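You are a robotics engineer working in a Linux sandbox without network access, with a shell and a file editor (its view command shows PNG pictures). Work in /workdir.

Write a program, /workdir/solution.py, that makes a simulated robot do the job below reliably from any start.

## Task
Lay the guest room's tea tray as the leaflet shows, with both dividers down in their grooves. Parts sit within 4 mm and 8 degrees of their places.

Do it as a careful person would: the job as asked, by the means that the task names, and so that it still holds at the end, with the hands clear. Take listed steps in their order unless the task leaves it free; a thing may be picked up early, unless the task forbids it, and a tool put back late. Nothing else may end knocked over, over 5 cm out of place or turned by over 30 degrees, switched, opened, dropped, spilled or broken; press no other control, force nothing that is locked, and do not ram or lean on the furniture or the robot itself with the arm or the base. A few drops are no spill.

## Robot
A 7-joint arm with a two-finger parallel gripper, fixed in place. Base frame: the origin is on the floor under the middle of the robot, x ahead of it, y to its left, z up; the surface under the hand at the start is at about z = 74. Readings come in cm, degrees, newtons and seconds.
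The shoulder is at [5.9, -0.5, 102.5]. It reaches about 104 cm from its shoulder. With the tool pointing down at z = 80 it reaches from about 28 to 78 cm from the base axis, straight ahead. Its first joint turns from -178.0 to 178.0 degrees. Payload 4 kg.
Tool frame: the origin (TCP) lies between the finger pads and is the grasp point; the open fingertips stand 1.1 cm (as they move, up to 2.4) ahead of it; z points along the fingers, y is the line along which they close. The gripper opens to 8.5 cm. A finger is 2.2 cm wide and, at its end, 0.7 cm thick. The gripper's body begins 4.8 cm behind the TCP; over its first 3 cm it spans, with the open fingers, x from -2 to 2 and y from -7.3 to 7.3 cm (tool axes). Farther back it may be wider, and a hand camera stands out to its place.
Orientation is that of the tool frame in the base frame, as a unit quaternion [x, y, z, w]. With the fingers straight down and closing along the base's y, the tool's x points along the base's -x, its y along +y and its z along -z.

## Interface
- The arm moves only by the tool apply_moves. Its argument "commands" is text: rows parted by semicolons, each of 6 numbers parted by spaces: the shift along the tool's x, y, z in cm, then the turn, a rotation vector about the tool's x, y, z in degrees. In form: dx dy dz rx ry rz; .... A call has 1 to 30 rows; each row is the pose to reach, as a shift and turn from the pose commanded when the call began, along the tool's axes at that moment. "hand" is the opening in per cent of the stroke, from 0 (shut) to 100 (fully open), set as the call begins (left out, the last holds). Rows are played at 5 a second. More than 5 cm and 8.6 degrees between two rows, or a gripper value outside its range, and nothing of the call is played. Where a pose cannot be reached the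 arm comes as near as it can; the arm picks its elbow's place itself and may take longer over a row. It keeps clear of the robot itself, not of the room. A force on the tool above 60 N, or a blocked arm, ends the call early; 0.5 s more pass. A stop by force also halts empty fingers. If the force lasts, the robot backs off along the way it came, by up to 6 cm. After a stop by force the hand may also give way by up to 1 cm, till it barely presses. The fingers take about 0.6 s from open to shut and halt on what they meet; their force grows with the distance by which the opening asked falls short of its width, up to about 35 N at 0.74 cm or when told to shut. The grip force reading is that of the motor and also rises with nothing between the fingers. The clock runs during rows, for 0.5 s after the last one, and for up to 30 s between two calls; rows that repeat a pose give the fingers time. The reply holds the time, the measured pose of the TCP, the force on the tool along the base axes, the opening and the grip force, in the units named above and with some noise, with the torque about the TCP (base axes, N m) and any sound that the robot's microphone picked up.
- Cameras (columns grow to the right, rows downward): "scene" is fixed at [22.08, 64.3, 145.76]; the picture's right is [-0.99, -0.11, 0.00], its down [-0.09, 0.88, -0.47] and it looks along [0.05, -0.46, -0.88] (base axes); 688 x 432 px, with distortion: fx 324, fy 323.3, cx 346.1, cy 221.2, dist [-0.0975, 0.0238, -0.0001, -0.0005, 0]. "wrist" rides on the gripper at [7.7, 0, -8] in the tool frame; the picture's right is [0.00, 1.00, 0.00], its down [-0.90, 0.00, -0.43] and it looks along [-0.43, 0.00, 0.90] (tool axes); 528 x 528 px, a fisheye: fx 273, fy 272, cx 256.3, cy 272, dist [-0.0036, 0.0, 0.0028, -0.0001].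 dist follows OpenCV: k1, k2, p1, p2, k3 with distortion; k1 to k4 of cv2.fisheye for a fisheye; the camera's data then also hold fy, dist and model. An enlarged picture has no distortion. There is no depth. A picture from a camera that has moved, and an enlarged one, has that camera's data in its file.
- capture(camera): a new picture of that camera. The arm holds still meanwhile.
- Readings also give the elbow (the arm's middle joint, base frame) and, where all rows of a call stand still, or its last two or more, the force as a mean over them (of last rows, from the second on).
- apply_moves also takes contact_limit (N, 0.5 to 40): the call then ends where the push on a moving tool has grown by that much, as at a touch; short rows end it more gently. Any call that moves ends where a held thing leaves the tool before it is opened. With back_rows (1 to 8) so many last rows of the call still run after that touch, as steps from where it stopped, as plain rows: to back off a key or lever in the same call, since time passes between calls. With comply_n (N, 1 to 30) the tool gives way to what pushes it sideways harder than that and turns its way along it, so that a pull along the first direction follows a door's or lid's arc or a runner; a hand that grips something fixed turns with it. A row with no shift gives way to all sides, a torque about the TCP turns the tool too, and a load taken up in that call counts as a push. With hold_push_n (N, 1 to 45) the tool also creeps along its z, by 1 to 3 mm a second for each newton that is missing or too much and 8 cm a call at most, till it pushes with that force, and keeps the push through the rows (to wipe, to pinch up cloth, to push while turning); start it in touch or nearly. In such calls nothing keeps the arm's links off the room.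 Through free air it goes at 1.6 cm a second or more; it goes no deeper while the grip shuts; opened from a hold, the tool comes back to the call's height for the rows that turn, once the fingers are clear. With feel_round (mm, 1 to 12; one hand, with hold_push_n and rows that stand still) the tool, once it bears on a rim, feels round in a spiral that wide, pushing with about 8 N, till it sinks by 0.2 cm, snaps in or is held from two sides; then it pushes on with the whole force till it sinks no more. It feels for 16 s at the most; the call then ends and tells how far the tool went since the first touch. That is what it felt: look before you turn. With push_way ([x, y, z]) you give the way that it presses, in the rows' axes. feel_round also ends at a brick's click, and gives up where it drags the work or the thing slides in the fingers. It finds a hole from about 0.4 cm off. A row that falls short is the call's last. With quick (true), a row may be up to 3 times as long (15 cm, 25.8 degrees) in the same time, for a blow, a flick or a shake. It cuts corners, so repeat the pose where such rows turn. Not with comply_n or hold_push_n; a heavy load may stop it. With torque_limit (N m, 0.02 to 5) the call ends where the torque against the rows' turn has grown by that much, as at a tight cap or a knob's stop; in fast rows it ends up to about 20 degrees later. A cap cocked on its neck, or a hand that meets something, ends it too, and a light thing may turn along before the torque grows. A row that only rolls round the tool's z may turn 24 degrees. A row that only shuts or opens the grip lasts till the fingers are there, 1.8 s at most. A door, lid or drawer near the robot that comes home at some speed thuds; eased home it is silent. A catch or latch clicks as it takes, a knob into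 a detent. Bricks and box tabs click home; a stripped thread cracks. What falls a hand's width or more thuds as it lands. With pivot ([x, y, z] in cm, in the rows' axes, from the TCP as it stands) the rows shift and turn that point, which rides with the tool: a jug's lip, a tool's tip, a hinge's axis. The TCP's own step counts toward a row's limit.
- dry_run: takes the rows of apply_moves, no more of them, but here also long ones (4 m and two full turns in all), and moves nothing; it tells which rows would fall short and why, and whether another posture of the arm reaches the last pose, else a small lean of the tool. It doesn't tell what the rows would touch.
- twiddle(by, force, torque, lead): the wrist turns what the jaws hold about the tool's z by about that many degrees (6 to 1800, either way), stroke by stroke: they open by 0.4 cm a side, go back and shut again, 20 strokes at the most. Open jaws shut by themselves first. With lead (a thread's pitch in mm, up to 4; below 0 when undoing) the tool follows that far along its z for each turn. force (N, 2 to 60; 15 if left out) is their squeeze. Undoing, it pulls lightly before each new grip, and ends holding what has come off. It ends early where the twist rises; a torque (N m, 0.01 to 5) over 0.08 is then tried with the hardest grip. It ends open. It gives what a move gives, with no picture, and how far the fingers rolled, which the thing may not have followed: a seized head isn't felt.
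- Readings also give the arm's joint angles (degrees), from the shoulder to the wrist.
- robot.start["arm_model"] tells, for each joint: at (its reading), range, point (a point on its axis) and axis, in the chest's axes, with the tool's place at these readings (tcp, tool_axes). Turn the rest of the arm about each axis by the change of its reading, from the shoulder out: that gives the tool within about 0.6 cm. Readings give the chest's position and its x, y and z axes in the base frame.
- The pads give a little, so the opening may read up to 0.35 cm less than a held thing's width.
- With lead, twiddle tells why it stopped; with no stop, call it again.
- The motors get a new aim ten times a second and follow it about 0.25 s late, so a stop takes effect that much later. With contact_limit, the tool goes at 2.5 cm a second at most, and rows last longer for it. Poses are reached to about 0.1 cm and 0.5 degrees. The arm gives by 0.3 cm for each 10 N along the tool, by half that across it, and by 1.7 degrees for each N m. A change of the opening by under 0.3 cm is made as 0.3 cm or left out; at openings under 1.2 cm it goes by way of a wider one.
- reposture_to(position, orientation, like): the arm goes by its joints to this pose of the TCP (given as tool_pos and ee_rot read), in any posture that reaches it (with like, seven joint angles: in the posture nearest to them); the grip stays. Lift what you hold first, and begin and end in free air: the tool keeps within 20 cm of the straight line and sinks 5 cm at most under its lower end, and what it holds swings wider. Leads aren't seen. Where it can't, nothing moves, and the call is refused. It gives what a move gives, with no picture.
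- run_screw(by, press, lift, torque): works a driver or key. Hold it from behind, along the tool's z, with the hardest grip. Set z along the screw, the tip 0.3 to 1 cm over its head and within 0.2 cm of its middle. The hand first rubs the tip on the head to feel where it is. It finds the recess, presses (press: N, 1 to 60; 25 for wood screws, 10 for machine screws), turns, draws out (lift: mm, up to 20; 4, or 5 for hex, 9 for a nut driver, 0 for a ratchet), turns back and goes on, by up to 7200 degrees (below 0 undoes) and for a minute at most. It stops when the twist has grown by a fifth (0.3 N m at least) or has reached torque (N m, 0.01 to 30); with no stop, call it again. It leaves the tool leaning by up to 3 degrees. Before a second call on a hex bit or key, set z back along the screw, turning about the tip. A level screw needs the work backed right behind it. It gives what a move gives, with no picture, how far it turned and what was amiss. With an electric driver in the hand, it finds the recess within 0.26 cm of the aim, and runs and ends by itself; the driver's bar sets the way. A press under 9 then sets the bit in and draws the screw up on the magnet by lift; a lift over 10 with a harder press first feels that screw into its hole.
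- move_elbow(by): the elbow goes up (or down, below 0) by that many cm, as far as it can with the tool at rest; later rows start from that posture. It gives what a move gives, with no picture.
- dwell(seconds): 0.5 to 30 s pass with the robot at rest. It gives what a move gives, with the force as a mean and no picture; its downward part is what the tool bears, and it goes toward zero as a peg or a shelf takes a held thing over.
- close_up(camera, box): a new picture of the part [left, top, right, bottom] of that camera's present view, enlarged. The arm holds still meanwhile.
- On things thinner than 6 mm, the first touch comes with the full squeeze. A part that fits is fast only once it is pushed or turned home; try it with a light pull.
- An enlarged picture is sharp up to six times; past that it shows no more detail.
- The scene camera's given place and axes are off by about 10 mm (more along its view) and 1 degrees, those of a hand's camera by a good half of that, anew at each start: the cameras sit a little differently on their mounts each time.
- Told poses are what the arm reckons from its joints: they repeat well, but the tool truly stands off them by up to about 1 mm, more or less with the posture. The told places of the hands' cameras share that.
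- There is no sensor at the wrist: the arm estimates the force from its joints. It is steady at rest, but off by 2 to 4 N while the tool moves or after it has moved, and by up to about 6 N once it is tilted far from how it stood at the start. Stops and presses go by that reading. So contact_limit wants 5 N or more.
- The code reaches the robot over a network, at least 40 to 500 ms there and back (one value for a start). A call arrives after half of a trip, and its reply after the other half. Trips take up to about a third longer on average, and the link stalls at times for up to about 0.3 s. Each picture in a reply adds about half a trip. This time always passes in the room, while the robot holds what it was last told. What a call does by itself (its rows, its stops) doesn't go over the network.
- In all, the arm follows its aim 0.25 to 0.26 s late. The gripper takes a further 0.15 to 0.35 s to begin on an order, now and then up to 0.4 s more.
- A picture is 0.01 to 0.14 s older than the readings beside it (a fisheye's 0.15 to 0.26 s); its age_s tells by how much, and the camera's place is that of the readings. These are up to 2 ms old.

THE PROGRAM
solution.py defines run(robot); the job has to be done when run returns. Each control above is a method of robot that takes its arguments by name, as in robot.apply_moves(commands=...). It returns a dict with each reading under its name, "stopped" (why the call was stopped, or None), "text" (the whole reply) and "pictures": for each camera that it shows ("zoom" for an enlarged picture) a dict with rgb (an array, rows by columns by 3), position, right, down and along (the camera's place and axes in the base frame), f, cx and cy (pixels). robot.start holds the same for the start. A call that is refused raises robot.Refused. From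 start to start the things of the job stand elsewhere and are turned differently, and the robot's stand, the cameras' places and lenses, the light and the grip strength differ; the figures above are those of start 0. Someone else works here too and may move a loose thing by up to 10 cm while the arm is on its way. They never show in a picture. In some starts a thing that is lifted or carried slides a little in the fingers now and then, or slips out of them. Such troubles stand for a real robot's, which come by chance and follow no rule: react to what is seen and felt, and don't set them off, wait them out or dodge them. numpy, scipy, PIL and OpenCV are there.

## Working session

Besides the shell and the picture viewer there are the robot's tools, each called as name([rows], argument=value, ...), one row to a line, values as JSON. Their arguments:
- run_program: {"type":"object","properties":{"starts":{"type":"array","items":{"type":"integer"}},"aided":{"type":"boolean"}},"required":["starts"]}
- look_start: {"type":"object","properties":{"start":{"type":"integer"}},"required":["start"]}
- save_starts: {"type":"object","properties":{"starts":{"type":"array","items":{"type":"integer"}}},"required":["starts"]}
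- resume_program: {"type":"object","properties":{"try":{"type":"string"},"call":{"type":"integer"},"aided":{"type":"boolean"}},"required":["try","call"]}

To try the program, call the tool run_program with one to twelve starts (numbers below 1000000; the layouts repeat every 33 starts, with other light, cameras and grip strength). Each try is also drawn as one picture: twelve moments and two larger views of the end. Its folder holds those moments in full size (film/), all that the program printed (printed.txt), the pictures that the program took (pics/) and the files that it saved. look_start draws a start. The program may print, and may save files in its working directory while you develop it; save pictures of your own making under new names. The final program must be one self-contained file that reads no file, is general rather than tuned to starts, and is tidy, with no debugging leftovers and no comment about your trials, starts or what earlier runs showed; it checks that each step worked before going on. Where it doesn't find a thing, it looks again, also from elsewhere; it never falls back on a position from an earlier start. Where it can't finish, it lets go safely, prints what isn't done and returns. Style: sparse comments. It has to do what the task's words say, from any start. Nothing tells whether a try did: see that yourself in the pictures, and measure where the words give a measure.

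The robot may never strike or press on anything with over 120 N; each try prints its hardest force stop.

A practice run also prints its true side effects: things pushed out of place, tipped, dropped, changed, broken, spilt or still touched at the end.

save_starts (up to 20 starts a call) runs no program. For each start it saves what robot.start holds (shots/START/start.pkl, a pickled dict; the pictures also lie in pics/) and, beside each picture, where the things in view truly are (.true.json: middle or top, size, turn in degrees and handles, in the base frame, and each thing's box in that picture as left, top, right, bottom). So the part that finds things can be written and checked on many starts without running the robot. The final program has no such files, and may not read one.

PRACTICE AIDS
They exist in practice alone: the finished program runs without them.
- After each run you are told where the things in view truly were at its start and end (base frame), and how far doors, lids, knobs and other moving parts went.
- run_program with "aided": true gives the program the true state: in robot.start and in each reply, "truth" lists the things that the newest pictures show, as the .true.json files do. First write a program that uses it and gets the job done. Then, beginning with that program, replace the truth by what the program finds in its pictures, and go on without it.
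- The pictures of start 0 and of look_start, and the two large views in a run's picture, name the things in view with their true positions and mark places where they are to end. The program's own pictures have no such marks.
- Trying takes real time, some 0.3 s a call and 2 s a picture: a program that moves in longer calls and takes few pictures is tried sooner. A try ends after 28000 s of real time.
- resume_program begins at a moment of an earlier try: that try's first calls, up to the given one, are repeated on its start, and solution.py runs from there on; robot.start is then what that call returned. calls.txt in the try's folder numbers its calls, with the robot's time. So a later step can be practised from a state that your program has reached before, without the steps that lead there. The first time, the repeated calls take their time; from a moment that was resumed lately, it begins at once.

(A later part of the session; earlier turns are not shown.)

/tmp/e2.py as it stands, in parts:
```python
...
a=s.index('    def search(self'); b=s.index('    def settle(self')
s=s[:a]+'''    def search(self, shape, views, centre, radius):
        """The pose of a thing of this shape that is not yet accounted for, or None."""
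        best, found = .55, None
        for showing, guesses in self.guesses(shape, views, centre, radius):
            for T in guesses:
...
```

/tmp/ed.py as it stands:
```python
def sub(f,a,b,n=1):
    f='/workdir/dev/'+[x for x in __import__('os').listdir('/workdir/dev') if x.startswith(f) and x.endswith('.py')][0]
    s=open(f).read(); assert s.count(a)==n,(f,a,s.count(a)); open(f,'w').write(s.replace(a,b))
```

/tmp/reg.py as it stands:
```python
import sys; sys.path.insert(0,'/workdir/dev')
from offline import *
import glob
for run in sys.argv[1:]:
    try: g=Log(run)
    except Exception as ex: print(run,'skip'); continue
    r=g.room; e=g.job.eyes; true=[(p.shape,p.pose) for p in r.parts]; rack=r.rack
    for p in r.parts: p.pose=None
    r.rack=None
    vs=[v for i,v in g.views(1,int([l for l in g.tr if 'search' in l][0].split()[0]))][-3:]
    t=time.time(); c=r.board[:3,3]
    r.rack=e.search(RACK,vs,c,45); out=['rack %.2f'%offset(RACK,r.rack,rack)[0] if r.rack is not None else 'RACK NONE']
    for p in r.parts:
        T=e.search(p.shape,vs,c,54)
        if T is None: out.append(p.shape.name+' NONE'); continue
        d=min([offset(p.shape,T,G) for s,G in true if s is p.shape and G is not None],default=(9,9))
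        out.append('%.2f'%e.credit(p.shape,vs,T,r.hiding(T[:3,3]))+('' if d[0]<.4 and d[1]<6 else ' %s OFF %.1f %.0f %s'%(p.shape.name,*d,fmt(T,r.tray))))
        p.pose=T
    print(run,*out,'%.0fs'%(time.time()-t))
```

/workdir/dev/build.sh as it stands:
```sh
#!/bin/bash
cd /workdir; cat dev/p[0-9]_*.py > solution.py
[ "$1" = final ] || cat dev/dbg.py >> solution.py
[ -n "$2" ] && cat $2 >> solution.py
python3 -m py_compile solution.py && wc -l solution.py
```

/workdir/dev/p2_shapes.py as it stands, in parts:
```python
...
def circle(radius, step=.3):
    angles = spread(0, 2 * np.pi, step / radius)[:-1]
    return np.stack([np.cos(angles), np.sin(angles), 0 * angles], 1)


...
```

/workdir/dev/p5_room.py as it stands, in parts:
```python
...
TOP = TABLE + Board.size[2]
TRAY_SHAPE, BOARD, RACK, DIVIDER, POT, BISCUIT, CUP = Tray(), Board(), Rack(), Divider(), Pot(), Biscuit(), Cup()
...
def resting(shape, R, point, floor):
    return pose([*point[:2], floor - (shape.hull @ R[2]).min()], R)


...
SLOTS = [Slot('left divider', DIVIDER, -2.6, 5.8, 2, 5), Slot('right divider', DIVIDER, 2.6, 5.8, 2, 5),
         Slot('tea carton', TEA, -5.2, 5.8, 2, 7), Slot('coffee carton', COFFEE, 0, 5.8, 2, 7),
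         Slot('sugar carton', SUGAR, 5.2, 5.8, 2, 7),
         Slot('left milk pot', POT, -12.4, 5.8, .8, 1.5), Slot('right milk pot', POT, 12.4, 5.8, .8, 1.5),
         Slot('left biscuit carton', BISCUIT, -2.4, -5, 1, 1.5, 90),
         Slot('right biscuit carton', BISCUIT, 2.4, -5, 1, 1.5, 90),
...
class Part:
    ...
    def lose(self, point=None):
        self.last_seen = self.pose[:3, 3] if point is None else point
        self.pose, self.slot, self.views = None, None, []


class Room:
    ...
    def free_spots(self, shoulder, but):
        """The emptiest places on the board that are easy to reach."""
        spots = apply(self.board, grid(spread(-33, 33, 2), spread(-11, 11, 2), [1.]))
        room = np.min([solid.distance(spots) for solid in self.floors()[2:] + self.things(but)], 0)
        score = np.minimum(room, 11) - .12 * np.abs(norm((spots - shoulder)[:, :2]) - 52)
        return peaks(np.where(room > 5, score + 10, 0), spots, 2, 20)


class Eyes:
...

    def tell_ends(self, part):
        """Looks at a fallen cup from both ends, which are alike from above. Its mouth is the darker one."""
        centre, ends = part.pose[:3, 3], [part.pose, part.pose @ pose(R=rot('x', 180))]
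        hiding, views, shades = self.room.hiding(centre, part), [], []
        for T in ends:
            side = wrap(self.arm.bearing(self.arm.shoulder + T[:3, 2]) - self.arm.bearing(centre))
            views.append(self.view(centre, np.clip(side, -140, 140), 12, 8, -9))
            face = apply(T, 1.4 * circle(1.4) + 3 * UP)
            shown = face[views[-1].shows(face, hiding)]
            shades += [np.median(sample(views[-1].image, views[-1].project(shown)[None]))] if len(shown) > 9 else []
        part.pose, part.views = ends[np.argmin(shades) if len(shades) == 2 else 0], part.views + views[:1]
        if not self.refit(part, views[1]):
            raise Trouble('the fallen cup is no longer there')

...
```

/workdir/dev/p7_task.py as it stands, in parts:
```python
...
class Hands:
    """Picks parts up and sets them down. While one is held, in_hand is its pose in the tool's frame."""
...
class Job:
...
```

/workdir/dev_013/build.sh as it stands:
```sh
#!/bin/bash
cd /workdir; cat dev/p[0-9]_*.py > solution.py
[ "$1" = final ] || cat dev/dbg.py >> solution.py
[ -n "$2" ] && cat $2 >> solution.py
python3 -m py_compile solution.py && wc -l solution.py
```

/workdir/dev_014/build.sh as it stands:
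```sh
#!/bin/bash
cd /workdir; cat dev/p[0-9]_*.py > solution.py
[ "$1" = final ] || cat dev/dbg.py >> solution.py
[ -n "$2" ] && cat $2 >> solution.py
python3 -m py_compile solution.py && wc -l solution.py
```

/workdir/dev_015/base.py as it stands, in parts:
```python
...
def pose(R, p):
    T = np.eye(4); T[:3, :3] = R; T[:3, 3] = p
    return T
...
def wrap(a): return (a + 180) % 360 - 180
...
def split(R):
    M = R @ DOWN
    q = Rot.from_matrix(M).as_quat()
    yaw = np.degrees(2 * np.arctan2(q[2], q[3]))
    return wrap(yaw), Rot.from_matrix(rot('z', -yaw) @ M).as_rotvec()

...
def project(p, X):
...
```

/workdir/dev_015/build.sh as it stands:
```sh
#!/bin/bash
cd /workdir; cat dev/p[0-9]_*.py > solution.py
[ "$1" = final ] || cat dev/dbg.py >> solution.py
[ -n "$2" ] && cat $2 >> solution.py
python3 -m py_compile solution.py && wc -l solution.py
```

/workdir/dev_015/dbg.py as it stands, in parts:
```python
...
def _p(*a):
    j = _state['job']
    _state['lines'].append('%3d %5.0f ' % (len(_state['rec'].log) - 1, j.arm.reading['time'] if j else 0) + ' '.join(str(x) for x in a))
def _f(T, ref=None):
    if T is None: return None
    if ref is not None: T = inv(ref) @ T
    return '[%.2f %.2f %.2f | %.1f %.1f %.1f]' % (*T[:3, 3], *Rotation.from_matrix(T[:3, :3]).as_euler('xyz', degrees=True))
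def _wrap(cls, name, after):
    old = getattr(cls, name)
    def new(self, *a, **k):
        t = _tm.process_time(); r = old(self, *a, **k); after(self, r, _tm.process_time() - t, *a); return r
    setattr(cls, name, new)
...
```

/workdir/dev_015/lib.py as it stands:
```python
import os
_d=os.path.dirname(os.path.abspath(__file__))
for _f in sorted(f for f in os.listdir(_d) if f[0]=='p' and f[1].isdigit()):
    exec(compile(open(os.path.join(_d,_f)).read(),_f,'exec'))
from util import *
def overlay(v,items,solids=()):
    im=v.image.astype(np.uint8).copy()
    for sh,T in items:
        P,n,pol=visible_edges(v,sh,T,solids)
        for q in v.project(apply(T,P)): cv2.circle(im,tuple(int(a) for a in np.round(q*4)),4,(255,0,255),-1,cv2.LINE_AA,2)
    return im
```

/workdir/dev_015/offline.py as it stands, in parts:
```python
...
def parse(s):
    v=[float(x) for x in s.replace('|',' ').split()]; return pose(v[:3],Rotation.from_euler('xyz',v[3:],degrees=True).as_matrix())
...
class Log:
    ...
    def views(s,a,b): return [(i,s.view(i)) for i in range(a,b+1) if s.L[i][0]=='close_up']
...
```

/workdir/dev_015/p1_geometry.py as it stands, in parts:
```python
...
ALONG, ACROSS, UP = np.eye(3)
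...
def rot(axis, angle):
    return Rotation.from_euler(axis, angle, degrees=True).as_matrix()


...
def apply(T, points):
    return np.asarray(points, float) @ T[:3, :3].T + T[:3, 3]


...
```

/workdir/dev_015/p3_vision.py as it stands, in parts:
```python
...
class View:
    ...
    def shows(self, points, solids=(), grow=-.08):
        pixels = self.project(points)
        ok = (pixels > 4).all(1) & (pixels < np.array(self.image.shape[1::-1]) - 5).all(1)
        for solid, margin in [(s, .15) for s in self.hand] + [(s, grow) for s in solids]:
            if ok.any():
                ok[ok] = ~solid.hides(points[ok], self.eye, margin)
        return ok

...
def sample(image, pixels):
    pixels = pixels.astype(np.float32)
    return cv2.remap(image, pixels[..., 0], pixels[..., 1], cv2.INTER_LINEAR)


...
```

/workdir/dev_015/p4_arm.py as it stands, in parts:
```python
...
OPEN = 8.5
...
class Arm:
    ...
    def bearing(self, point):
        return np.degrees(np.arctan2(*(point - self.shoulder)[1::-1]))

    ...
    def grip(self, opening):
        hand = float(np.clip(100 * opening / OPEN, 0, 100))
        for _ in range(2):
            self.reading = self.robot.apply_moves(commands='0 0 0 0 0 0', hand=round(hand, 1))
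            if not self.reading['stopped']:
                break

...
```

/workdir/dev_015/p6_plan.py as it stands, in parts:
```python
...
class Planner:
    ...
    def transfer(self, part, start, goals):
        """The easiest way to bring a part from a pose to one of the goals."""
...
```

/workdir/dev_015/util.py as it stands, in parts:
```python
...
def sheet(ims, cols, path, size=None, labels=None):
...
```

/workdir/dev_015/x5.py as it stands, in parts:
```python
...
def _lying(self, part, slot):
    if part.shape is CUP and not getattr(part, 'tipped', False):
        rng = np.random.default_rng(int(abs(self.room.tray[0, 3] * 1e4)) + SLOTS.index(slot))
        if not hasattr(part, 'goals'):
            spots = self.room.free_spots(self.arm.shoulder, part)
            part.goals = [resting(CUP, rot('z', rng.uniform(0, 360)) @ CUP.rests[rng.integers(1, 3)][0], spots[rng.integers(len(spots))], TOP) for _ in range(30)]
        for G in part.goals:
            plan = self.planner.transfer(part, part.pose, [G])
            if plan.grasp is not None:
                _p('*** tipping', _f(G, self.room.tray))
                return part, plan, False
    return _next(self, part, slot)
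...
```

```bash
cd /workdir; cat > /tmp/e7.py <<'E'
import sys; sys.path.insert(0,'/tmp')
from ed import sub
sub('p5','''        for T in ends:
            side = wrap(self.arm.bearing(self.arm.shoulder + T[:3, 2]) - self.arm.bearing(centre))
''','''        self.arm.grip(OPEN)
        for T in ends:
            side = wrap(np.degrees(np.arctan2(T[1, 2], T[0, 2])) - self.arm.bearing(centre))
''')
E
python3 /tmp/e7.py
cat > dev/x6.py <<'E'


_CAP = 1500
_missing = Room.missing
Room.missing = lambda self: [s for s in _missing(self) if s.shape is CUP]
_next = Job.next_move
def _lying(self, part, slot):
    part.tipping = False
    if part.shape is CUP and not getattr(part, 'tipped', False):
        rng = np.random.default_rng(int(abs(self.room.tray[0, 3] * 1e4)) + SLOTS.index(slot))
        if not hasattr(part, 'goals'):
            spots = self.room.free_spots(self.arm.shoulder, part)
            part.goals = [resting(CUP, rot('z', rng.uniform(0, 360)) @ CUP.rests[rng.integers(1, 3)][0], spots[rng.integers(len(spots))], TOP) for _ in range(30)]
        for G in part.goals:
            plan = self.planner.transfer(part, part.pose, [G])
            if plan.grasp is not None:
                _p('*** tipping', _f(G, self.room.tray)); part.tipping = True
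                return part, plan, False
    return _next(self, part, slot)
Job.next_move = _lying
_release = Hands.release
def _rel(self):
    part = self.part; _release(self)
    if getattr(part, 'tipping', False):
        part.tipped = True; part.tipping = False; part.lose()
Hands.release = _rel
_wrap(Eyes, 'tell_ends', lambda s, r, t, p: _p(' ENDS', _f(p.pose, s.room.tray)))
E
python3 /tmp/reg.py 012_start0 012_start1 012_start10 012_start11 012_start14 012_start15 012_start3 2>&1 | tail -30; bash dev/build.sh dev dev/x6.py
```

```text
012_start0 rack 0.03 1.26 1.25 1.25 1.26 1.28 1.20 1.22 1.27 1.27 1.26 1.27 13s
012_start1 rack 0.02 1.27 1.26 1.22 1.26 1.28 1.22 1.21 1.26 1.26 1.21 1.26 12s
012_start10 rack 0.01 1.25 1.24 1.27 1.29 1.28 1.20 1.27 1.26 1.18 1.27 1.26 19s
012_start11 rack 0.02 1.26 1.22 1.27 1.22 1.26 1.23 1.23 1.21 1.28 1.23 1.22 12s
012_start14 rack 0.03 1.26 1.22 1.25 1.27 1.30 1.23 1.18 1.25 1.22 1.24 1.25 27s
012_start15 rack 0.00 1.25 1.23 1.30 1.26 1.28 1.23 1.26 1.26 1.28 1.25 1.26 9s
012_start3 rack 0.02 1.27 1.19 1.27 1.25 1.19 1.21 1.20 1.20 1.26 1.27 1.26 14s
1886 solution.py
```

run_program(starts=[33,34,38,35,36,40,42,44], aided=true)

```text
start 33: the program ran to its end; ended at 349 s after 150 calls; force stops 0; side effects: none; picture: runs/016_start33/film.png
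truly, at the start (base frame, cm): divider middle [25.6, 57.1, 78.0], turned -45.0 degrees; small cup middle [16.9, 47.0, 78.1], turned 130.0 degrees; milk pot middle [30.0, 62.4, 76.2], turned -114.0 degrees; biscuit carton middle [18.1, 63.8, 75.8], turned 60.0 degrees; divider middle [28.1, 54.6, 78.0], turned -45.0 degrees; small cup middle [60.5, 22.0, 78.1], turned -75.0 degrees; milk pot middle [43.9, 8.4, 76.2], turned 64.0 degrees; biscuit carton middle [52.0, 4.0, 75.8], turned 94.0 degrees; tea stick carton middle [57.2, 9.1, 79.3], turned 23.0 degrees; coffee stick carton middle [12.2, 57.5, 79.3], turned -50.0 degrees; sugar stick carton middle [54.2, 16.5, 79.3], turned 57.0 degrees; tea tray middle [37.5, 34.6, 77.4], turned -45.0 degrees; blue work board middle [35.7, 32.9, 75.4], turned -45.0 degrees; tea tray leaflet middle [60.0, 55.2, 87.3], turned -41.0 degrees
truly, at the end (base frame, cm): divider middle [25.6, 57.1, 78.0], turned -45.0 degrees; small cup middle [25.9, 39.4, 79.2], turned 135.0 degrees; milk pot middle [30.0, 62.4, 76.2], turned -114.0 degrees; biscuit carton middle [18.1, 63.8, 75.8], turned 60.0 degrees; divider middle [28.1, 54.6, 78.0], turned -45.0 degrees; small cup middle [42.3, 23.1, 79.2], turned -45.0 degrees; milk pot middle [43.9, 8.4, 76.2], turned 64.0 degrees; biscuit carton middle [52.0, 4.0, 75.8], turned 94.0 degrees; tea stick carton middle [57.2, 9.1, 79.3], turned 23.0 degrees; coffee stick carton middle [12.2, 57.5, 79.3], turned -50.0 degrees; sugar stick carton middle [54.2, 16.5, 79.3], turned 57.0 degrees; tea tray middle [37.5, 34.6, 77.4], turned -45.0 degrees; blue work board middle [35.7, 32.9, 75.4], turned -45.0 degrees; tea tray leaflet middle [60.0, 55.2, 87.3], turned -41.0 degrees; towel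 middle [80.6, 25.0, 76.4], its own corners [[85.0, 35.2, 74.3], [90.0, 25.0, 74.3], [82.2, 12.7, 76.9], [74.5, 33.0, 74.5]], 24% lying open
 19    42 *** tipping [-27.00 -13.46 2.82 | -90.0 21.0 76.7]
 82   180 *** tipping [33.01 8.51 2.82 | -90.0 21.0 -146.1]
150   349 *** The tray is laid.

start 34: the program ran to its end; ended at 365 s after 156 calls; force stops 0; side effects: none; picture: runs/016_start34/film.png
truly, at the start (base frame, cm): divider middle [29.1, 60.7, 78.0], turned -45.0 degrees; small cup middle [21.3, 53.1, 78.1], turned -58.0 degrees; milk pot middle [36.8, 61.9, 76.2], turned -37.0 degrees; biscuit carton middle [24.8, 28.4, 75.8], turned 176.0 degrees; divider middle [31.7, 58.1, 78.0], turned -45.0 degrees; small cup middle [64.1, 25.6, 78.1], turned -75.0 degrees; milk pot middle [45.6, 10.5, 76.2], turned -37.0 degrees; biscuit carton middle [54.9, 5.2, 75.8], turned -170.0 degrees; tea stick carton middle [60.6, 12.1, 79.3], turned 69.0 degrees; coffee stick carton middle [11.2, 46.7, 79.3], turned 84.0 degrees; sugar stick carton middle [66.9, 14.6, 79.3], turned -37.0 degrees; blue work board middle [39.2, 36.4, 75.4], turned -45.0 degrees; tea tray middle [41.0, 38.2, 77.4], turned -45.0 degrees
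truly, at the end (base frame, cm): divider middle [29.1, 60.7, 78.0], turned -45.0 degrees; small cup middle [29.5, 43.0, 79.2], turned 135.0 degrees; milk pot middle [36.8, 61.9, 76.2], turned -37.0 degrees; biscuit carton middle [24.8, 28.4, 75.8], turned 176.0 degrees; divider middle [31.7, 58.1, 78.0], turned -45.0 degrees; small cup middle [45.8, 26.6, 79.2], turned -45.0 degrees; milk pot middle [45.6, 10.5, 76.2], turned -37.0 degrees; biscuit carton middle [54.9, 5.2, 75.8], turned -170.0 degrees; tea stick carton middle [60.6, 12.1, 79.3], turned 69.0 degrees; coffee stick carton middle [11.2, 46.7, 79.3], turned 84.0 degrees; sugar stick carton middle [66.9, 14.6, 79.3], turned -37.0 degrees; tea tray middle [41.0, 38.2, 77.4], turned -45.0 degrees; blue work board middle [39.2, 36.4, 75.4], turned -45.0 degrees; tea tray leaflet middle [62.0, 61.5, 87.3], turned -49.0 degrees; towel middle [84.2, 28.6, 76.4], its own corners [[88.5, 38.7, 74.3], [93.5, 28.6, 74.3], [85.7, 16.3, 76.9], [78.0, 36.6, 74.5]], 24% lying open
 19    43 *** tipping [23.00 -1.53 2.81 | -90.0 21.0 54.0]
 41    95 *** tipping [21.00 -9.53 2.81 | -90.0 21.0 54.0]
 62   150 *** left cup: something has been moved
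156   364 *** The tray is laid.

start 38: the program ran to its end; ended at 324 s after 135 calls; force stops 0; side effects: none; picture: runs/016_start38/film.png
truly, at the start (base frame, cm): divider middle [39.7, 50.1, 78.0], turned -45.0 degrees; small cup middle [30.8, 21.8, 78.1], turned -12.0 degrees; milk pot middle [27.4, 55.9, 76.2], turned 135.0 degrees; biscuit carton middle [18.1, 39.0, 75.8], turned -70.0 degrees; divider middle [42.3, 47.5, 78.0], turned -45.0 degrees; small cup middle [75.5, 14.2, 78.1], turned -11.0 degrees; milk pot middle [56.9, 3.2, 76.2], turned -45.0 degrees; biscuit carton middle [68.7, -2.5, 75.8], turned -24.0 degrees; tea stick carton middle [72.8, 4.2, 79.3], turned -49.0 degrees; coffee stick carton middle [28.1, 67.0, 75.7], turned 115.0 degrees; sugar stick carton middle [64.1, 7.1, 79.3], turned 47.0 degrees; blue work board middle [49.9, 25.8, 75.4], turned -45.0 degrees; tea tray middle [51.6, 27.6, 77.4], turned -45.0 degrees
truly, at the end (base frame, cm): divider middle [39.7, 50.1, 78.0], turned -45.0 degrees; small cup middle [40.1, 32.4, 79.2], turned 135.0 degrees; milk pot middle [27.4, 55.9, 76.2], turned 135.0 degrees; biscuit carton middle [18.1, 39.0, 75.8], turned -70.0 degrees; divider middle [42.3, 47.5, 78.0], turned -45.0 degrees; small cup middle [56.5, 16.0, 79.2], turned -45.0 degrees; milk pot middle [56.9, 3.2, 76.2], turned -45.0 degrees; biscuit carton middle [68.7, -2.5, 75.8], turned -24.0 degrees; tea stick carton middle [72.8, 4.2, 79.3], turned -49.0 degrees; coffee stick carton middle [28.1, 67.0, 75.7], turned 115.0 degrees; sugar stick carton middle [64.1, 7.1, 79.3], turned 47.0 degrees; tea tray middle [51.6, 27.6, 77.4], turned -45.0 degrees; blue work board middle [49.9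, 25.8, 75.4], turned -45.0 degrees; tea tray leaflet middle [70.2, 53.7, 87.3], turned -31.0 degrees; towel middle [94.8, 18.0, 76.4], its own corners [[99.2, 28.1, 74.3], [104.1, 17.9, 74.3], [96.3, 5.6, 76.9], [88.6, 26.0, 74.5]], 24% lying open
 19    44 *** tipping [-26.98 -5.51 2.82 | 90.0 21.0 -82.3]
 82   189 *** tipping [-26.98 -5.51 2.82 | 90.0 21.0 -42.8]
135   324 *** The tray is laid.

start 35: the program ran to its end; ended at 418 s after 153 calls; force stops 0; side effects: none; picture: runs/016_start35/film.png
truly, at the start (base frame, cm): divider middle [29.1, 53.6, 78.0], turned -45.0 degrees; small cup middle [9.3, 39.6, 78.1], turned 10.0 degrees; milk pot middle [15.6, 60.5, 76.2], turned 70.0 degrees; biscuit carton middle [10.4, 56.7, 75.6], turned -45.0 degrees; divider middle [31.7, 51.1, 78.0], turned -45.0 degrees; small cup middle [65.8, 21.9, 78.1], turned -37.0 degrees; milk pot middle [45.3, 2.8, 76.2], turned -86.0 degrees; biscuit carton middle [53.7, 0.7, 75.8], turned 58.0 degrees; tea stick carton middle [59.2, 9.7, 79.3], turned -13.0 degrees; coffee stick carton middle [24.3, 62.3, 79.3], turned -156.0 degrees; sugar stick carton middle [65.3, 6.7, 79.3], turned -62.0 degrees; blue work board middle [39.2, 29.3, 75.4], turned -45.0 degrees; tea tray middle [41.0, 31.1, 77.4], turned -45.0 degrees
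truly, at the end (base frame, cm): divider middle [29.1, 53.6, 78.0], turned -45.0 degrees; small cup middle [45.9, 19.5, 79.2], turned -46.0 degrees; milk pot middle [15.6, 60.5, 76.2], turned 70.0 degrees; biscuit carton middle [10.4, 56.8, 75.6], turned -45.0 degrees; divider middle [31.7, 51.1, 78.0], turned -45.0 degrees; small cup middle [29.4, 36.0, 79.2], turned 135.0 degrees; milk pot middle [45.3, 2.8, 76.2], turned -86.0 degrees; biscuit carton middle [53.7, 0.7, 75.8], turned 58.0 degrees; tea stick carton middle [59.2, 9.7, 79.3], turned -13.0 degrees; coffee stick carton middle [24.3, 62.3, 79.3], turned -156.0 degrees; sugar stick carton middle [65.3, 6.7, 79.3], turned -62.0 degrees; tea tray middle [41.0, 31.1, 77.4], turned -45.0 degrees; blue work board middle [39.2, 29.3, 75.4], turned -45.0 degrees; tea tray leaflet middle [57.3, 54.9, 87.3], turned -46.0 degrees; towel middle [84.2, 21.5, 76.4], its own corners [[88.5, 31.7, 74.3], [93.5, 21.5, 74.3], [85.7, 9.2, 76.9], [78.0, 29.5, 74.5]], 24% lying open
 19    47 *** tipping [20.96 -5.53 2.80 | 90.0 21.0 -124.7]
 42   111 *** tipping [24.97 8.46 2.80 | 90.0 21.0 -65.6]
 72   191 *** left cup: the cup is no longer there
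153   418 *** The tray is laid.

start 36: the program ran to its end; ended at 339 s after 128 calls; force stops 0; side effects: none; picture: runs/016_start36/film.png
truly, at the start (base frame, cm): divider middle [29.1, 60.7, 78.0], turned -45.0 degrees; small cup middle [14.0, 43.0, 78.1], turned -45.0 degrees; milk pot middle [17.8, 68.4, 76.2], turned -31.0 degrees; biscuit carton middle [23.5, 47.9, 75.8], turned 17.0 degrees; divider middle [31.7, 58.1, 78.0], turned -45.0 degrees; small cup middle [68.6, 18.8, 78.1], turned 113.0 degrees; milk pot middle [46.3, 13.8, 76.2], turned -45.0 degrees; biscuit carton middle [50.1, 8.2, 75.8], turned 7.0 degrees; tea stick carton middle [62.6, 12.1, 79.3], turned 84.0 degrees; coffee stick carton middle [16.4, 61.0, 79.3], turned 67.0 degrees; sugar stick carton middle [55.9, 17.3, 79.3], turned -119.0 degrees; blue work board middle [39.2, 36.4, 75.4], turned -45.0 degrees; tea tray middle [41.0, 38.2, 77.4], turned -45.0 degrees
truly, at the end (base frame, cm): divider middle [29.1, 60.7, 78.0], turned -45.0 degrees; small cup middle [29.5, 43.0, 79.2], turned 134.0 degrees; milk pot middle [17.8, 68.4, 76.2], turned -31.0 degrees; biscuit carton middle [23.5, 47.9, 75.8], turned 17.0 degrees; divider middle [31.7, 58.1, 78.0], turned -45.0 degrees; small cup middle [45.8, 26.6, 79.2], turned -45.0 degrees; milk pot middle [46.3, 13.8, 76.2], turned -45.0 degrees; biscuit carton middle [50.1, 8.2, 75.8], turned 7.0 degrees; tea stick carton middle [62.6, 12.1, 79.3], turned 84.0 degrees; coffee stick carton middle [16.4, 61.0, 79.3], turned 67.0 degrees; sugar stick carton middle [55.9, 17.3, 79.3], turned -119.0 degrees; tea tray middle [41.0, 38.2, 77.4], turned -45.0 degrees; blue work board middle [39.2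, 36.4, 75.4], turned -45.0 degrees; tea tray leaflet middle [63.8, 60.6, 87.3], turned -37.0 degrees; towel middle [84.2, 28.6, 76.4], its own corners [[88.5, 38.7, 74.3], [93.5, 28.6, 74.3], [85.7, 16.3, 76.9], [78.0, 36.6, 74.5]], 24% lying open
 19    43 *** tipping [-31.01 -13.50 2.82 | -90.0 21.0 -93.7]
 66   152 *** tipping [-31.01 -13.50 2.82 | 90.0 21.0 -2.9]
124   338 *** The tray is laid.

start 40: the program ran to its end; ended at 1244 s after 350 calls; force stops 0; side effects: none; picture: runs/016_start40/film.png
truly, at the start (base frame, cm): divider middle [32.7, 64.2, 78.0], turned -45.0 degrees; small cup middle [23.3, 53.8, 78.1], turned 69.0 degrees; milk pot middle [21.1, 63.6, 76.2], turned -49.0 degrees; biscuit carton middle [15.4, 67.3, 75.8], turned 22.0 degrees; divider middle [35.2, 61.7, 78.0], turned -45.0 degrees; small cup middle [73.0, 29.2, 78.1], turned 118.0 degrees; milk pot middle [49.9, 17.3, 76.2], turned -45.0 degrees; biscuit carton middle [59.4, 13.2, 75.8], turned -85.0 degrees; tea stick carton middle [63.0, 18.3, 79.3], turned 47.0 degrees; coffee stick carton middle [30.1, 75.7, 79.3], turned 139.0 degrees; sugar stick carton middle [64.1, 26.2, 79.3], turned 166.0 degrees
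truly, at the end (base frame, cm): divider middle [32.7, 64.2, 78.0], turned -45.0 degrees; small cup middle [10.8, 51.5, 78.1], turned 52.0 degrees; milk pot middle [21.1, 63.6, 76.2], turned -49.0 degrees; biscuit carton middle [15.4, 67.3, 75.8], turned 22.0 degrees; divider middle [35.2, 61.7, 78.0], turned -45.0 degrees; small cup middle [49.4, 30.1, 79.2], turned -45.0 degrees; milk pot middle [49.9, 17.3, 76.2], turned -45.0 degrees; biscuit carton middle [59.4, 13.2, 75.8], turned -85.0 degrees; tea stick carton middle [63.0, 18.3, 79.3], turned 47.0 degrees; coffee stick carton middle [30.1, 75.7, 79.3], turned 139.0 degrees; sugar stick carton middle [64.1, 26.2, 79.3], turned 166.0 degrees; tea tray middle [44.5, 41.7, 77.4], turned -45.0 degrees; blue work board middle [42.8, 40.0, 75.4], turned -45.0 degrees; tea tray leaflet middle [64.5, 64.7, 87.3], turned -39.0 degrees; towel middle [87.7, 32.1, 76.4], its own corners [[92.1, 42.3, 74.3], [97.0, 32.1, 74.3], [89.3, 19.8, 76.9], [81.5, 40.1, 74.5]], 24% lying open
 47   142 *** tipping [-26.96 -13.51 2.82 | 90.0 21.0 114.3]
 76   224 *** left cup: the cup is no longer there
 93   274 *** left cup: the cup is no longer there
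110   326 *** left cup: the cup is no longer there
146   427 *** left cup: the cup is no longer there
173   597 *** tipping [-26.96 -13.51 2.82 | 90.0 21.0 114.3]
202   695 *** right cup: the hand does not get to the cup
231   769 *** right cup: the cup was not caught
246   806 *** right cup: the cup was not caught
261   844 *** right cup: the cup was not caught
305   982 *** left cup: no cup was found
324  1090 *** left cup: no cup was found
343  1198 *** left cup: no cup was found
350  1244 *** Not done: left cup

start 42: the program ran to its end; ended at 1360 s after 360 calls; force stops 0; side effects: none; picture: runs/016_start42/film.png
truly, at the start (base frame, cm): divider middle [43.3, 60.7, 78.0], turned -45.0 degrees; small cup middle [27.5, 39.6, 78.1], turned -154.0 degrees; milk pot middle [38.7, 33.3, 76.2], turned 150.0 degrees; biscuit carton middle [32.8, 58.5, 75.8], turned 63.0 degrees; divider middle [45.8, 58.1, 78.0], turned -45.0 degrees; small cup middle [74.5, 25.9, 78.1], turned 34.0 degrees; milk pot middle [60.5, 13.8, 76.2], turned -45.0 degrees; biscuit carton middle [85.1, 19.9, 75.8], turned -126.0 degrees; tea stick carton middle [70.1, 14.1, 79.3], turned -31.0 degrees; coffee stick carton middle [41.0, 69.7, 79.3], turned 39.0 degrees; sugar stick carton middle [62.9, 7.5, 79.3], turned -11.0 degrees; blue work board middle [53.4, 36.4, 75.4], turned -45.0 degrees; tea tray middle [55.2, 38.2, 77.4], turned -45.0 degrees
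truly, at the end (base frame, cm): divider middle [43.3, 60.7, 78.0], turned -45.0 degrees; small cup middle [27.8, 48.1, 78.1], turned 91.0 degrees; milk pot middle [38.7, 33.3, 76.2], turned 150.0 degrees; biscuit carton middle [32.8, 58.5, 75.8], turned 63.0 degrees; divider middle [45.8, 58.1, 78.0], turned -45.0 degrees; small cup middle [43.5, 42.9, 79.2], turned 135.0 degrees; milk pot middle [60.5, 13.8, 76.2], turned -45.0 degrees; biscuit carton middle [85.1, 19.9, 75.8], turned -126.0 degrees; tea stick carton middle [70.1, 14.1, 79.3], turned -31.0 degrees; coffee stick carton middle [41.0, 69.7, 79.3], turned 39.0 degrees; sugar stick carton middle [62.9, 7.5, 79.3], turned -11.0 degrees; tea tray middle [55.2, 38.2, 77.4], turned -45.0 degrees; blue work board middle [53.4, 36.4, 75.4], turned -45.0 degrees; tea tray leaflet middle [70.9, 62.6, 87.3], turned -51.0 degrees; towel middle [98.3, 28.6, 76.4], its own corners [[102.7, 38.7, 74.3], [107.6, 28.6, 74.3], [99.9, 16.3, 76.9], [92.1, 36.6, 74.5]], 24% lying open
longer there
124   401 *** left cup: the fallen cup is no longer there
145   495 *** left cup: the fallen cup is no longer there
161   576 *** tipping [23.04 4.45 2.82 | -90.0 21.0 94.4]
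203   702 *** right cup: something has been moved
218   772 *** right cup: something has been moved
233   846 *** right cup: something has been moved
253   933 *** right cup: the fallen cup is no longer there
274  1022 *** right cup: the fallen cup is no longer there
290  1095 *** left cup: something has been moved
323  1192 *** right cup: the cup cannot be taken where it lies
338  1269 *** right cup: something has been moved
353  1343 *** right cup: something has been moved
360  1359 *** Not done: right cup

start 44: the program ran to its end; ended at 244 s after 103 calls; force stops 0; side effects: none; picture: runs/016_start44/film.png
truly, at the start (base frame, cm): divider middle [32.7, 57.1, 78.0], turned -45.0 degrees; small cup middle [34.4, 21.9, 78.1], turned -45.0 degrees; milk pot middle [15.5, 60.0, 76.2], turned -3.0 degrees; biscuit carton middle [24.3, 31.3, 75.8], turned 137.0 degrees; divider middle [35.2, 54.6, 78.0], turned -45.0 degrees; small cup middle [68.8, 21.6, 78.1], turned 13.0 degrees; milk pot middle [51.3, 10.3, 76.2], turned 134.0 degrees; biscuit carton middle [62.9, 4.2, 75.8], turned 14.0 degrees; tea stick carton middle [66.5, 10.8, 79.3], turned 52.0 degrees; coffee stick carton middle [12.5, 49.7, 79.3], turned -32.0 degrees; sugar stick carton middle [60.7, 16.2, 79.3], turned -154.0 degrees; blue work board middle [42.8, 32.9, 75.4], turned -45.0 degrees; tea tray middle [44.5, 34.6, 77.4], turned -45.0 degrees
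truly, at the end (base frame, cm): divider middle [32.7, 57.1, 78.0], turned -45.0 degrees; small cup middle [32.9, 39.6, 79.2], turned 135.0 degrees; milk pot middle [15.5, 60.0, 76.2], turned -3.0 degrees; biscuit carton middle [24.3, 31.3, 75.8], turned 137.0 degrees; divider middle [35.2, 54.6, 78.0], turned -45.0 degrees; small cup middle [49.4, 23.1, 79.2], turned -45.0 degrees; milk pot middle [51.3, 10.3, 76.2], turned 134.0 degrees; biscuit carton middle [62.9, 4.2, 75.8], turned 14.0 degrees; tea stick carton middle [66.5, 10.8, 79.3], turned 52.0 degrees; coffee stick carton middle [12.5, 49.7, 79.3], turned -32.0 degrees; sugar stick carton middle [60.7, 16.2, 79.3], turned -154.0 degrees; tea tray middle [44.5, 34.6, 77.4], turned -45.0 degrees; blue work board middle [42.8, 32.9, 75.4], turned -45.0 degrees; tea tray leaflet middle [66.7, 57.9, 87.3], turned -47.0 degrees; towel middle [87.7, 25.0, 76.4], its own corners [[92.1, 35.2, 74.3], [97.0, 25.0, 74.3], [89.3, 12.7, 76.9], [81.5, 33.0, 74.5]], 24% lying open
 19    53 *** tipping [-24.98 -5.47 2.82 | 90.0 21.0 -74.7]
103   243 *** The tray is laid.
```

```bash
cd /workdir; awk '$1>=17' runs/016_start40/trace.txt | grep -v "inhand\|lined" | cut -c1-170
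```

```text
 45   107  search rack [-22.47 7.47 0.00 | -0.0 0.0 -179.9] 0.86 0.94 0.6s
 45   107  search divider [-24.27 7.48 3.09 | -0.0 -0.0 -180.0] 0.91 0.83 1.0s
 45   107  search divider [-20.69 7.48 3.09 | -0.0 0.0 -180.0] 0.88 0.82 1.0s
 45   107  search tea carton [29.64 -3.50 4.41 | -0.0 -0.0 92.2] 0.85 0.68 7.9s
 45   107  search coffee carton [-34.16 13.81 4.41 | -0.0 -0.0 -175.7] 0.88 0.66 1.3s
 45   107  search sugar carton [24.81 2.90 4.41 | -0.0 0.0 -148.8] 0.94 0.96 0.9s
 45   107  search milk pot [-31.90 -1.09 1.26 | -0.0 0.0 44.9] 0.80 0.88 0.9s
 45   107  search milk pot [20.99 -13.48 1.26 | 0.0 -0.0 45.0] 0.89 0.83 0.9s
 45   107  search biscuit carton [-38.62 -2.43 0.91 | 0.0 -0.0 67.5] 0.89 0.86 1.0s
 45   107  search biscuit carton [30.71 -9.73 0.91 | -0.0 -0.0 -40.0] 0.91 0.34 17.8s
 45   107  search cup [-22.78 -8.18 3.21 | 0.0 -0.0 113.9] 0.91 0.89 1.8s
 45   107  search cup [30.70 10.67 3.21 | -0.0 -0.0 163.4] 0.86 0.98 11.6s
 45   107 setup [44.53 41.69 74.88 | -0.0 -0.0 -45.0] mount [-0.37 -0.80 -0.47 | 0.2 -0.3 -0.3] board [0.05 -2.53 0.01 | 0.0 -0.0 -0.0] rack [-22.47 7.47 0.00 | -0.0 0.0 
 47   142 *** tipping [-26.96 -13.51 2.82 | 90.0 21.0 114.3]
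 50   150  refit cup [-22.87 -8.22 3.20 | -0.0 -0.0 113.5] 0.88/181
 58   171  lowered 0.05 [-0.06 0.02 0.08 | 0.1 -0.3 -0.6] [-0.3, -0.3, 3.5]
 66   189  search cup [-26.86 -13.47 2.81 | 89.6 22.6 113.2] 0.88 1.00 4.9s
 73   214  refit cup [-26.48 -13.31 2.82 | -93.2 22.7 110.7] 0.62/223
 73   214  ENDS [-26.48 -13.31 2.82 | -93.2 22.7 110.7]
 73   214  plan none 0.1s
 73   214  plan cup cost 168/45 w 5.7 gap 0.90 lean 34 60 twist 56 -132 to [-26.96 -13.51 3.22 | 0.0 0.0 -45.0] 2.5s
 76   224  refit cup None 0.46/202
 76   224 *** left cup: the cup is no longer there
 83   242  search cup [-26.86 -13.47 2.85 | 89.6 22.9 113.2] 0.88 1.00 7.4s
 90   266  refit cup [-26.49 -13.30 2.82 | -93.1 23.0 110.9] 0.61/223
 90   266  ENDS [-26.49 -13.30 2.82 | -93.1 23.0 110.9]
 90   266  plan cup cost 232/41 w 5.7 gap 0.45 lean 58 38 twist 38 137 to [-9.80 -4.80 4.30 | 0.0 0.0 180.0] 0.2s
 93   274  refit cup None 0.46/180
 93   274 *** left cup: the cup is no longer there
100   294  search cup [-26.85 -13.49 2.84 | 89.5 22.7 113.1] 0.88 1.00 7.4s
107   318  refit cup [-26.47 -13.30 2.86 | -93.3 23.4 111.1] 0.60/224
107   318  ENDS [-26.47 -13.30 2.86 | -93.3 23.4 111.1]
107   318  plan cup cost 336/41 w 5.7 gap 0.90 lean 58 38 twist 38 137 to [-9.80 -4.80 4.30 | 0.0 0.0 180.0] 0.2s
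110   326  refit cup None 0.48/180
110   326 *** left cup: the cup is no longer there
117   346  search cup [-26.86 -13.50 2.80 | 89.6 22.5 113.1] 0.87 1.00 6.9s
124   369  refit cup [-26.48 -13.30 2.78 | -93.2 23.0 110.9] 0.60/224
124   369  ENDS [-26.48 -13.30 2.78 | -93.2 23.0 110.9]
124   369  plan none 0.1s
124   369  plan cup cost 196/45 w 5.7 gap 0.90 lean 41 53 twist -127 -44 to [-26.96 -13.51 3.22 | -0.0 -0.0 180.0] 2.7s
128   385  refit cup [-26.48 -13.30 2.77 | -93.1 22.9 110.8] 0.63/127
139   411  lowered -0.05 [-0.05 0.05 -0.05 | 0.1 0.2 -0.1] [1.4, 0.4, -0.1]
143   418  plan cup cost 4/0 w 5.7 gap 0.90 lean 5 0 twist 54 77 to [-9.80 -4.80 4.30 | 0.0 0.0 180.0] 0.0s
146   427  refit cup None 0.43/195
146   427 *** left cup: the cup is no longer there
153   445  search cup None False 38.7s
159   486  search cup None False 19.3s
165   520  search cup None False 38.7s
171   562  search cup None False 56.6s
173   597 *** tipping [-26.96 -13.51 2.82 | 90.0 21.0 114.3]
176   606  refit cup [30.70 10.67 3.21 | -0.0 -0.0 162.6] 0.93/166
184   629    STOP stopped in row 7: the force on the tool changed by as much a [1.7, 1.4, 2.4] 18.3 5.72
184   632  lowered 0.55 [-0.21 0.66 -0.00 | -0.2 0.1 -0.2] [1.7, 1.4, 2.4]
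192   650  search cup [-26.71 -13.34 2.85 | 89.4 22.4 112.6] 0.87 1.00 8.5s
199   679  refit cup [-26.32 -13.16 2.79 | -93.4 22.4 110.7] 0.50/223
199   679  ENDS [-26.32 -13.16 2.79 | -93.4 22.4 110.7]
199   679  plan none 0.1s
199   679  plan cup cost 198/45 w 5.7 gap 0.90 lean 41 53 twist -127 -80 to [-26.96 -13.51 3.22 | -0.0 -0.0 135.0] 2.6s
202   695 *** right cup: the hand does not get to the cup
210   718  refit cup [-26.72 -13.34 2.80 | 88.4 22.7 112.5] 0.88/221
210   718  ENDS [-26.72 -13.34 2.80 | 88.4 22.7 112.5]
210   718  plan none 0.2s
210   718  plan cup cost 147/45 w 5.7 gap 0.90 lean 29 60 twist -78 -121 to [-26.96 -13.51 3.22 | 0.0 -0.0 90.0] 2.7s
213   727  refit cup [-26.73 -13.34 2.80 | 88.4 22.7 112.5] 0.78/205
221   748  lowered 0.07 [-0.06 -0.02 0.06 | 0.3 0.4 0.1] [-0.7, -0.5, 1.2]
225   756  plan cup cost 2/0 w 5.7 gap 0.90 lean 0 0 twist -34 -82 to [9.80 -4.80 4.30 | 0.0 0.0 0.0] 0.0s
228   762  refit cup [-26.97 -13.66 3.21 | 0.0 -0.0 90.1] 0.84/209
230   765    STOP stopped in row 9: the force on the tool changed by as much a [0.9, 1.5, 0.2] 0.5 7.52
231   769 *** right cup: the cup was not caught
238   786  search cup [-26.93 -13.65 3.21 | 0.0 -0.0 89.9] 0.92 0.74 1.7s
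240   792  plan cup cost 9/8 w 5.7 gap 0.90 lean 0 0 twist -4 -52 to [9.80 -4.80 4.30 | 0.0 0.0 0.0] 0.1s
243   799  refit cup [-26.94 -13.65 3.21 | 0.0 -0.0 90.0] 0.80/204
245   803    STOP stopped in row 7: the force on the tool changed by as much a [-1.3, 0.3, 1.7] 0.1 7.52
246   806 *** right cup: the cup was not caught
253   824  search cup [-26.95 -13.64 3.21 | 0.0 -0.0 89.9] 0.93 0.74 1.8s
255   830  plan cup cost 11/0 w 5.7 gap 0.90 lean 0 0 twist 146 98 to [9.80 -4.80 4.30 | 0.0 0.0 0.0] 0.1s
258   836  refit cup [-26.94 -13.64 3.21 | 0.0 -0.0 90.0] 0.86/192
260   840    STOP stopped in row 9: the force on the tool changed by as much a [1.3, 1.9, 2.2] 0.6 7.52
261   844 *** right cup: the cup was not caught
268   860  search cup [-26.94 -13.65 3.20 | 0.0 -0.0 90.0] 0.93 0.74 1.8s
270   865  plan cup cost 12/8 w 5.7 gap 0.90 lean 0 0 twist -64 -112 to [9.80 -4.80 4.30 | 0.0 0.0 0.0] 0.1s
273   871  refit cup [-26.95 -13.64 3.21 | 0.0 -0.0 90.0] 0.83/193
281   892  lowered -0.02 [0.02 0.03 -0.02 | -0.2 0.1 -0.2] [0.0, 1.5, 1.3]
287   903  INSPECT right cup OK [0.01 0.02 0.00 | -0.0 -0.0 0.1] 0.84/80 tray [-0.04 0.01 0.01 | -0.0 -0.0 -0.1] 0.86/298
293   917  search cup None False 7.5s
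299   940  search cup None False 34.8s
305   982  search cup None False 48.7s
305   982 *** left cup: no cup was found
312  1027  search cup None False 6.4s
318  1048  search cup None False 36.3s
324  1090  search cup None False 51.2s
324  1090 *** left cup: no cup was found
331  1135  search cup None False 6.2s
337  1156  search cup None False 34.9s
343  1198  search cup None False 43.4s
343  1198 *** left cup: no cup was found
350  1244 review tray [-0.01 0.01 0.02 | -0.0 -0.0 -0.0] 0.90/1537
350  1244 *** Not done: left cup
```

```bash
cd /workdir; awk '$1>=17' runs/016_start42/trace.txt | grep -v "inhand\|lined" | cut -c1-170
```

```text
 17    30  search rack [-22.49 7.46 0.01 | -0.0 -0.0 179.8] 0.89 0.94 0.6s
 17    30  search divider [-24.28 7.47 3.10 | 0.0 -0.0 179.8] 0.91 0.81 0.9s
 17    30  search divider [-20.69 7.48 3.11 | 0.0 0.0 179.8] 0.87 0.78 0.9s
 17    30  search tea carton [27.62 -6.43 4.41 | -0.0 -0.0 -166.2] 0.91 0.99 0.8s
 17    30  search coffee carton [-32.26 12.30 4.41 | 0.0 -0.0 84.3] 0.90 0.50 6.2s
 17    30  search sugar carton [27.21 -16.23 4.41 | -0.0 -0.0 -146.3] 0.92 0.83 0.9s
 17    30  search milk pot [20.99 -13.50 1.26 | 0.0 0.0 45.0] 0.89 0.85 0.9s
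 17    30  search milk pot [-8.23 -15.06 1.26 | -0.0 0.0 -36.3] 0.83 0.85 8.7s
 17    30  search biscuit carton [-30.16 -1.35 0.91 | 0.0 -0.0 107.3] 0.85 0.83 1.1s
 17    30  search biscuit carton [34.11 8.25 0.91 | -0.0 0.0 -80.5] 0.85 0.82 1.0s
 17    30  search cup [22.00 3.10 3.20 | 0.0 -0.0 78.6] 0.88 0.99 1.5s
 17    30  search cup [-20.01 -16.79 3.21 | -0.0 0.0 -108.3] 0.89 0.99 1.3s
 17    30 setup [55.14 38.13 74.88 | -0.0 -0.0 -45.0] mount [-0.36 -0.19 -0.69 | -0.3 -0.5 0.1] board [0.03 -2.52 0.01 | 0.0 0.0 -0.1] rack [-22.49 7.46 0.01 | -0.0 -0.0 
 19    59 *** tipping [-24.99 -13.49 2.82 | 90.0 21.0 130.4]
 23    70  refit cup [-19.89 -16.74 3.20 | -0.0 -0.0 -109.3] 0.87/191
 32    91  lowered -0.11 [0.00 -0.01 0.00 | -0.1 -0.0 0.1] [-2.3, 0.4, -2.8]
 40   111  search cup [-25.11 -13.38 2.82 | 89.3 22.8 129.3] 0.86 1.00 6.3s
 47   131  refit cup [-24.77 -13.10 2.83 | -93.1 22.8 127.6] 0.60/224
 47   131  ENDS [-24.77 -13.10 2.83 | -93.1 22.8 127.6]
 47   131  plan none 0.2s
 47   131  plan cup cost 159/45 w 5.7 gap 0.90 lean 34 60 twist 85 115 to [-24.99 -13.49 3.22 | 0.0 -0.0 135.0] 1.2s
 50   139  refit cup None 0.48/201
 50   139 *** left cup: the cup is no longer there
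 57   155  search cup [-25.12 -13.40 2.83 | 88.5 23.0 129.4] 0.89 1.00 5.8s
 64   175  refit cup [-24.79 -13.09 2.83 | -93.3 23.2 127.4] 0.59/224
 64   175  ENDS [-24.79 -13.09 2.83 | -93.3 23.2 127.4]
 64   175  plan none 0.1s
 64   175  plan cup cost 217/45 w 5.7 gap 0.90 lean 34 60 twist -95 -65 to [-24.99 -13.49 3.22 | 0.0 -0.0 135.0] 1.1s
 68   188  refit cup [-24.81 -13.10 2.79 | -93.3 23.0 127.5] 0.68/128
 76   206  lowered -0.07 [0.02 0.03 -0.07 | 0.2 -0.0 0.2] [-2.4, -1.0, 0.5]
 80   213  plan cup cost 5/0 w 5.7 gap 0.90 lean 4 0 twist 23 88 to [-9.80 -4.80 4.30 | 0.0 0.0 180.0] 0.0s
 83   220  refit cup None 0.37/215
 83   220 *** left cup: the cup is no longer there
 90   237  search cup None False 32.0s
 96   281  search cup [10.97 18.86 1.81 | 38.8 80.7 -145.6] 0.59 0.99 8.3s
103   307  refit cup None 0.39/132
103   307 *** left cup: the fallen cup is no longer there
110   323  search cup None False 39.4s
117   368  search cup [11.15 18.83 1.84 | 59.5 83.0 -126.3] 0.57 0.99 14.1s
124   401  refit cup None 0.39/132
124   401 *** left cup: the fallen cup is no longer there
131   417  search cup None False 39.2s
138   462  search cup [10.96 18.83 1.91 | 33.3 81.0 -150.3] 0.57 0.99 14.7s
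145   495  refit cup None 0.40/132
145   495 *** left cup: the fallen cup is no longer there
152   511  search cup None False 38.0s
159   556  search cup [-25.07 -13.65 2.70 | -2.5 1.7 135.6] 0.56 0.97 15.0s
161   576 *** tipping [23.04 4.45 2.82 | -90.0 21.0 94.4]
164   581  refit cup [21.98 3.09 3.21 | 0.0 -0.0 78.7] 0.79/181
172   599  lowered 0.00 [-0.07 0.04 -0.02 | 0.3 -0.1 0.4] [-1.1, 1.3, 0.3]
180   616  search cup [23.08 4.41 2.79 | -88.9 22.0 94.8] 0.81 1.00 41.3s
187   660  refit cup [23.10 4.41 2.80 | -88.5 22.3 94.7] 0.76/160
187   660  ENDS [23.10 4.41 2.80 | -88.5 22.3 94.7]
187   660  plan none 0.2s
187   660  plan cup cost 147/45 w 5.7 gap 0.90 lean 30 60 twist 104 117 to [-20.98 -5.49 3.22 | 0.0 -0.0 135.0] 3.5s
190   674  refit cup [23.10 4.42 2.78 | -88.6 22.5 94.6] 0.72/202
199   695  lowered -0.10 [0.01 0.01 -0.10 | 0.0 -0.1 -0.1] [-1.7, -1.7, -1.3]
203   702  refit cup None 0.45/165
203   702 *** right cup: something has been moved
210   717  search cup None False 31.6s
216   756  search cup [-24.99 -13.98 3.09 | -91.0 57.4 177.2] 0.66 0.96 11.8s
218   772  refit cup None 0.44/115
218   772 *** right cup: something has been moved
225   787  search cup None False 30.8s
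231   830  search cup [-25.16 -14.69 2.88 | -89.8 -35.1 94.9] 0.59 0.92 11.1s
233   846  refit cup None 0.45/161
233   846 *** right cup: something has been moved
240   861  search cup None False 29.8s
246   904  search cup [11.27 18.78 1.94 | 86.8 -33.0 -93.6] 0.53 0.99 10.7s
253   933  refit cup None 0.40/132
253   933 *** right cup: the fallen cup is no longer there
260   948  search cup None False 38.4s
267   994  search cup [10.95 18.82 2.01 | 36.9 80.2 -146.7] 0.51 0.99 9.9s
274  1022  refit cup None 0.40/132
274  1022 *** right cup: the fallen cup is no longer there
281  1037  search cup None False 35.5s
288  1083  search cup [-24.81 -14.32 2.41 | -121.9 86.7 136.0] 0.60 0.93 9.9s
290  1095  refit cup None 0.46/154
290  1095 *** left cup: something has been moved
297  1110  search cup [-24.99 -13.56 3.12 | -179.7 -0.6 136.0] 0.88 1.00 32.7s
299  1143  plan cup cost 2/0 w 5.7 gap 0.90 lean 0 0 twist 32 88 to [-9.80 -4.80 4.30 | 0.0 0.0 180.0] 0.0s
302  1149  refit cup [-20.98 -5.53 3.21 | 0.0 -0.0 135.1] 0.87/204
310  1165  lowered -0.09 [-0.05 0.04 -0.09 | 0.0 -0.1 -0.1] [-1.7, 2.6, -0.9]
316  1175  INSPECT left cup OK [-0.08 0.04 0.00 | 0.0 -0.0 0.3] 0.74/99 tray [0.02 -0.00 0.01 | -0.0 0.0 0.1] 0.85/264
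323  1192  refit cup [-25.00 -13.57 3.19 | -179.5 -0.8 136.5] 0.90/128
323  1192  ENDS [-25.00 -13.57 3.19 | -179.5 -0.8 136.5]
323  1192  plan none 0.0s
323  1192  plan none 0.2s
323  1192 *** right cup: the cup cannot be taken where it lies
330  1207  search cup None False 28.8s
336  1249  search cup [-24.93 -13.66 2.48 | -4.6 0.7 136.0] 0.55 0.98 15.1s
338  1269  refit cup None 0.47/164
338  1269 *** right cup: something has been moved
345  1283  search cup None False 31.5s
351  1327  search cup [10.69 16.88 3.01 | 87.6 29.3 171.6] 0.53 0.96 12.9s
353  1343  refit cup None 0.41/162
353  1343 *** right cup: something has been moved
360  1359 review tray [0.00 -0.02 0.01 | -0.0 0.0 0.0] 0.88/1580
360  1359 *** Not done: right cup
```

```bash
cd /workdir; cat > /tmp/te.py <<'E'
import sys; sys.path.insert(0,'/workdir/dev')
from offline import *
import glob
ims=[];labs=[]
for run in sorted(os.path.basename(p) for p in glob.glob('/workdir/runs/016_*')):
    g=Log(run); r=g.room; seen=0
    for n,l in enumerate(g.tr):
        if 'ENDS' in l and seen<2:
            seen+=1
            k=int(l.split()[0]); T=r.tray@parse(re.findall(r'\[(.*?)\]',l)[0]); vs=[v for _,v in g.views(k-3,k)][-2:]
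            for v in vs:
                S=T if (v.eye-T[:3,3])@T[:3,2]>0 else T@pose(R=rot('x',180))
                face=apply(S,1.4*circle(1.4)+3*UP); im=v.image.astype(np.uint8).copy()
                sh=face[v.shows(face)]
                for q in v.project(sh): cv2.circle(im,tuple(int(x) for x in q),2,(255,0,0),-1)
                ims.append(im); labs.append('%s %d %s %.0f'%(run[9:],k,'M' if S is T else 'B',np.median(sample(v.image,v.project(sh)[None])) if len(sh) else -1))
sheet(ims,8,'/tmp/a.png',236,labs)
E
python3 /tmp/te.py
```

```text
(no output)
```

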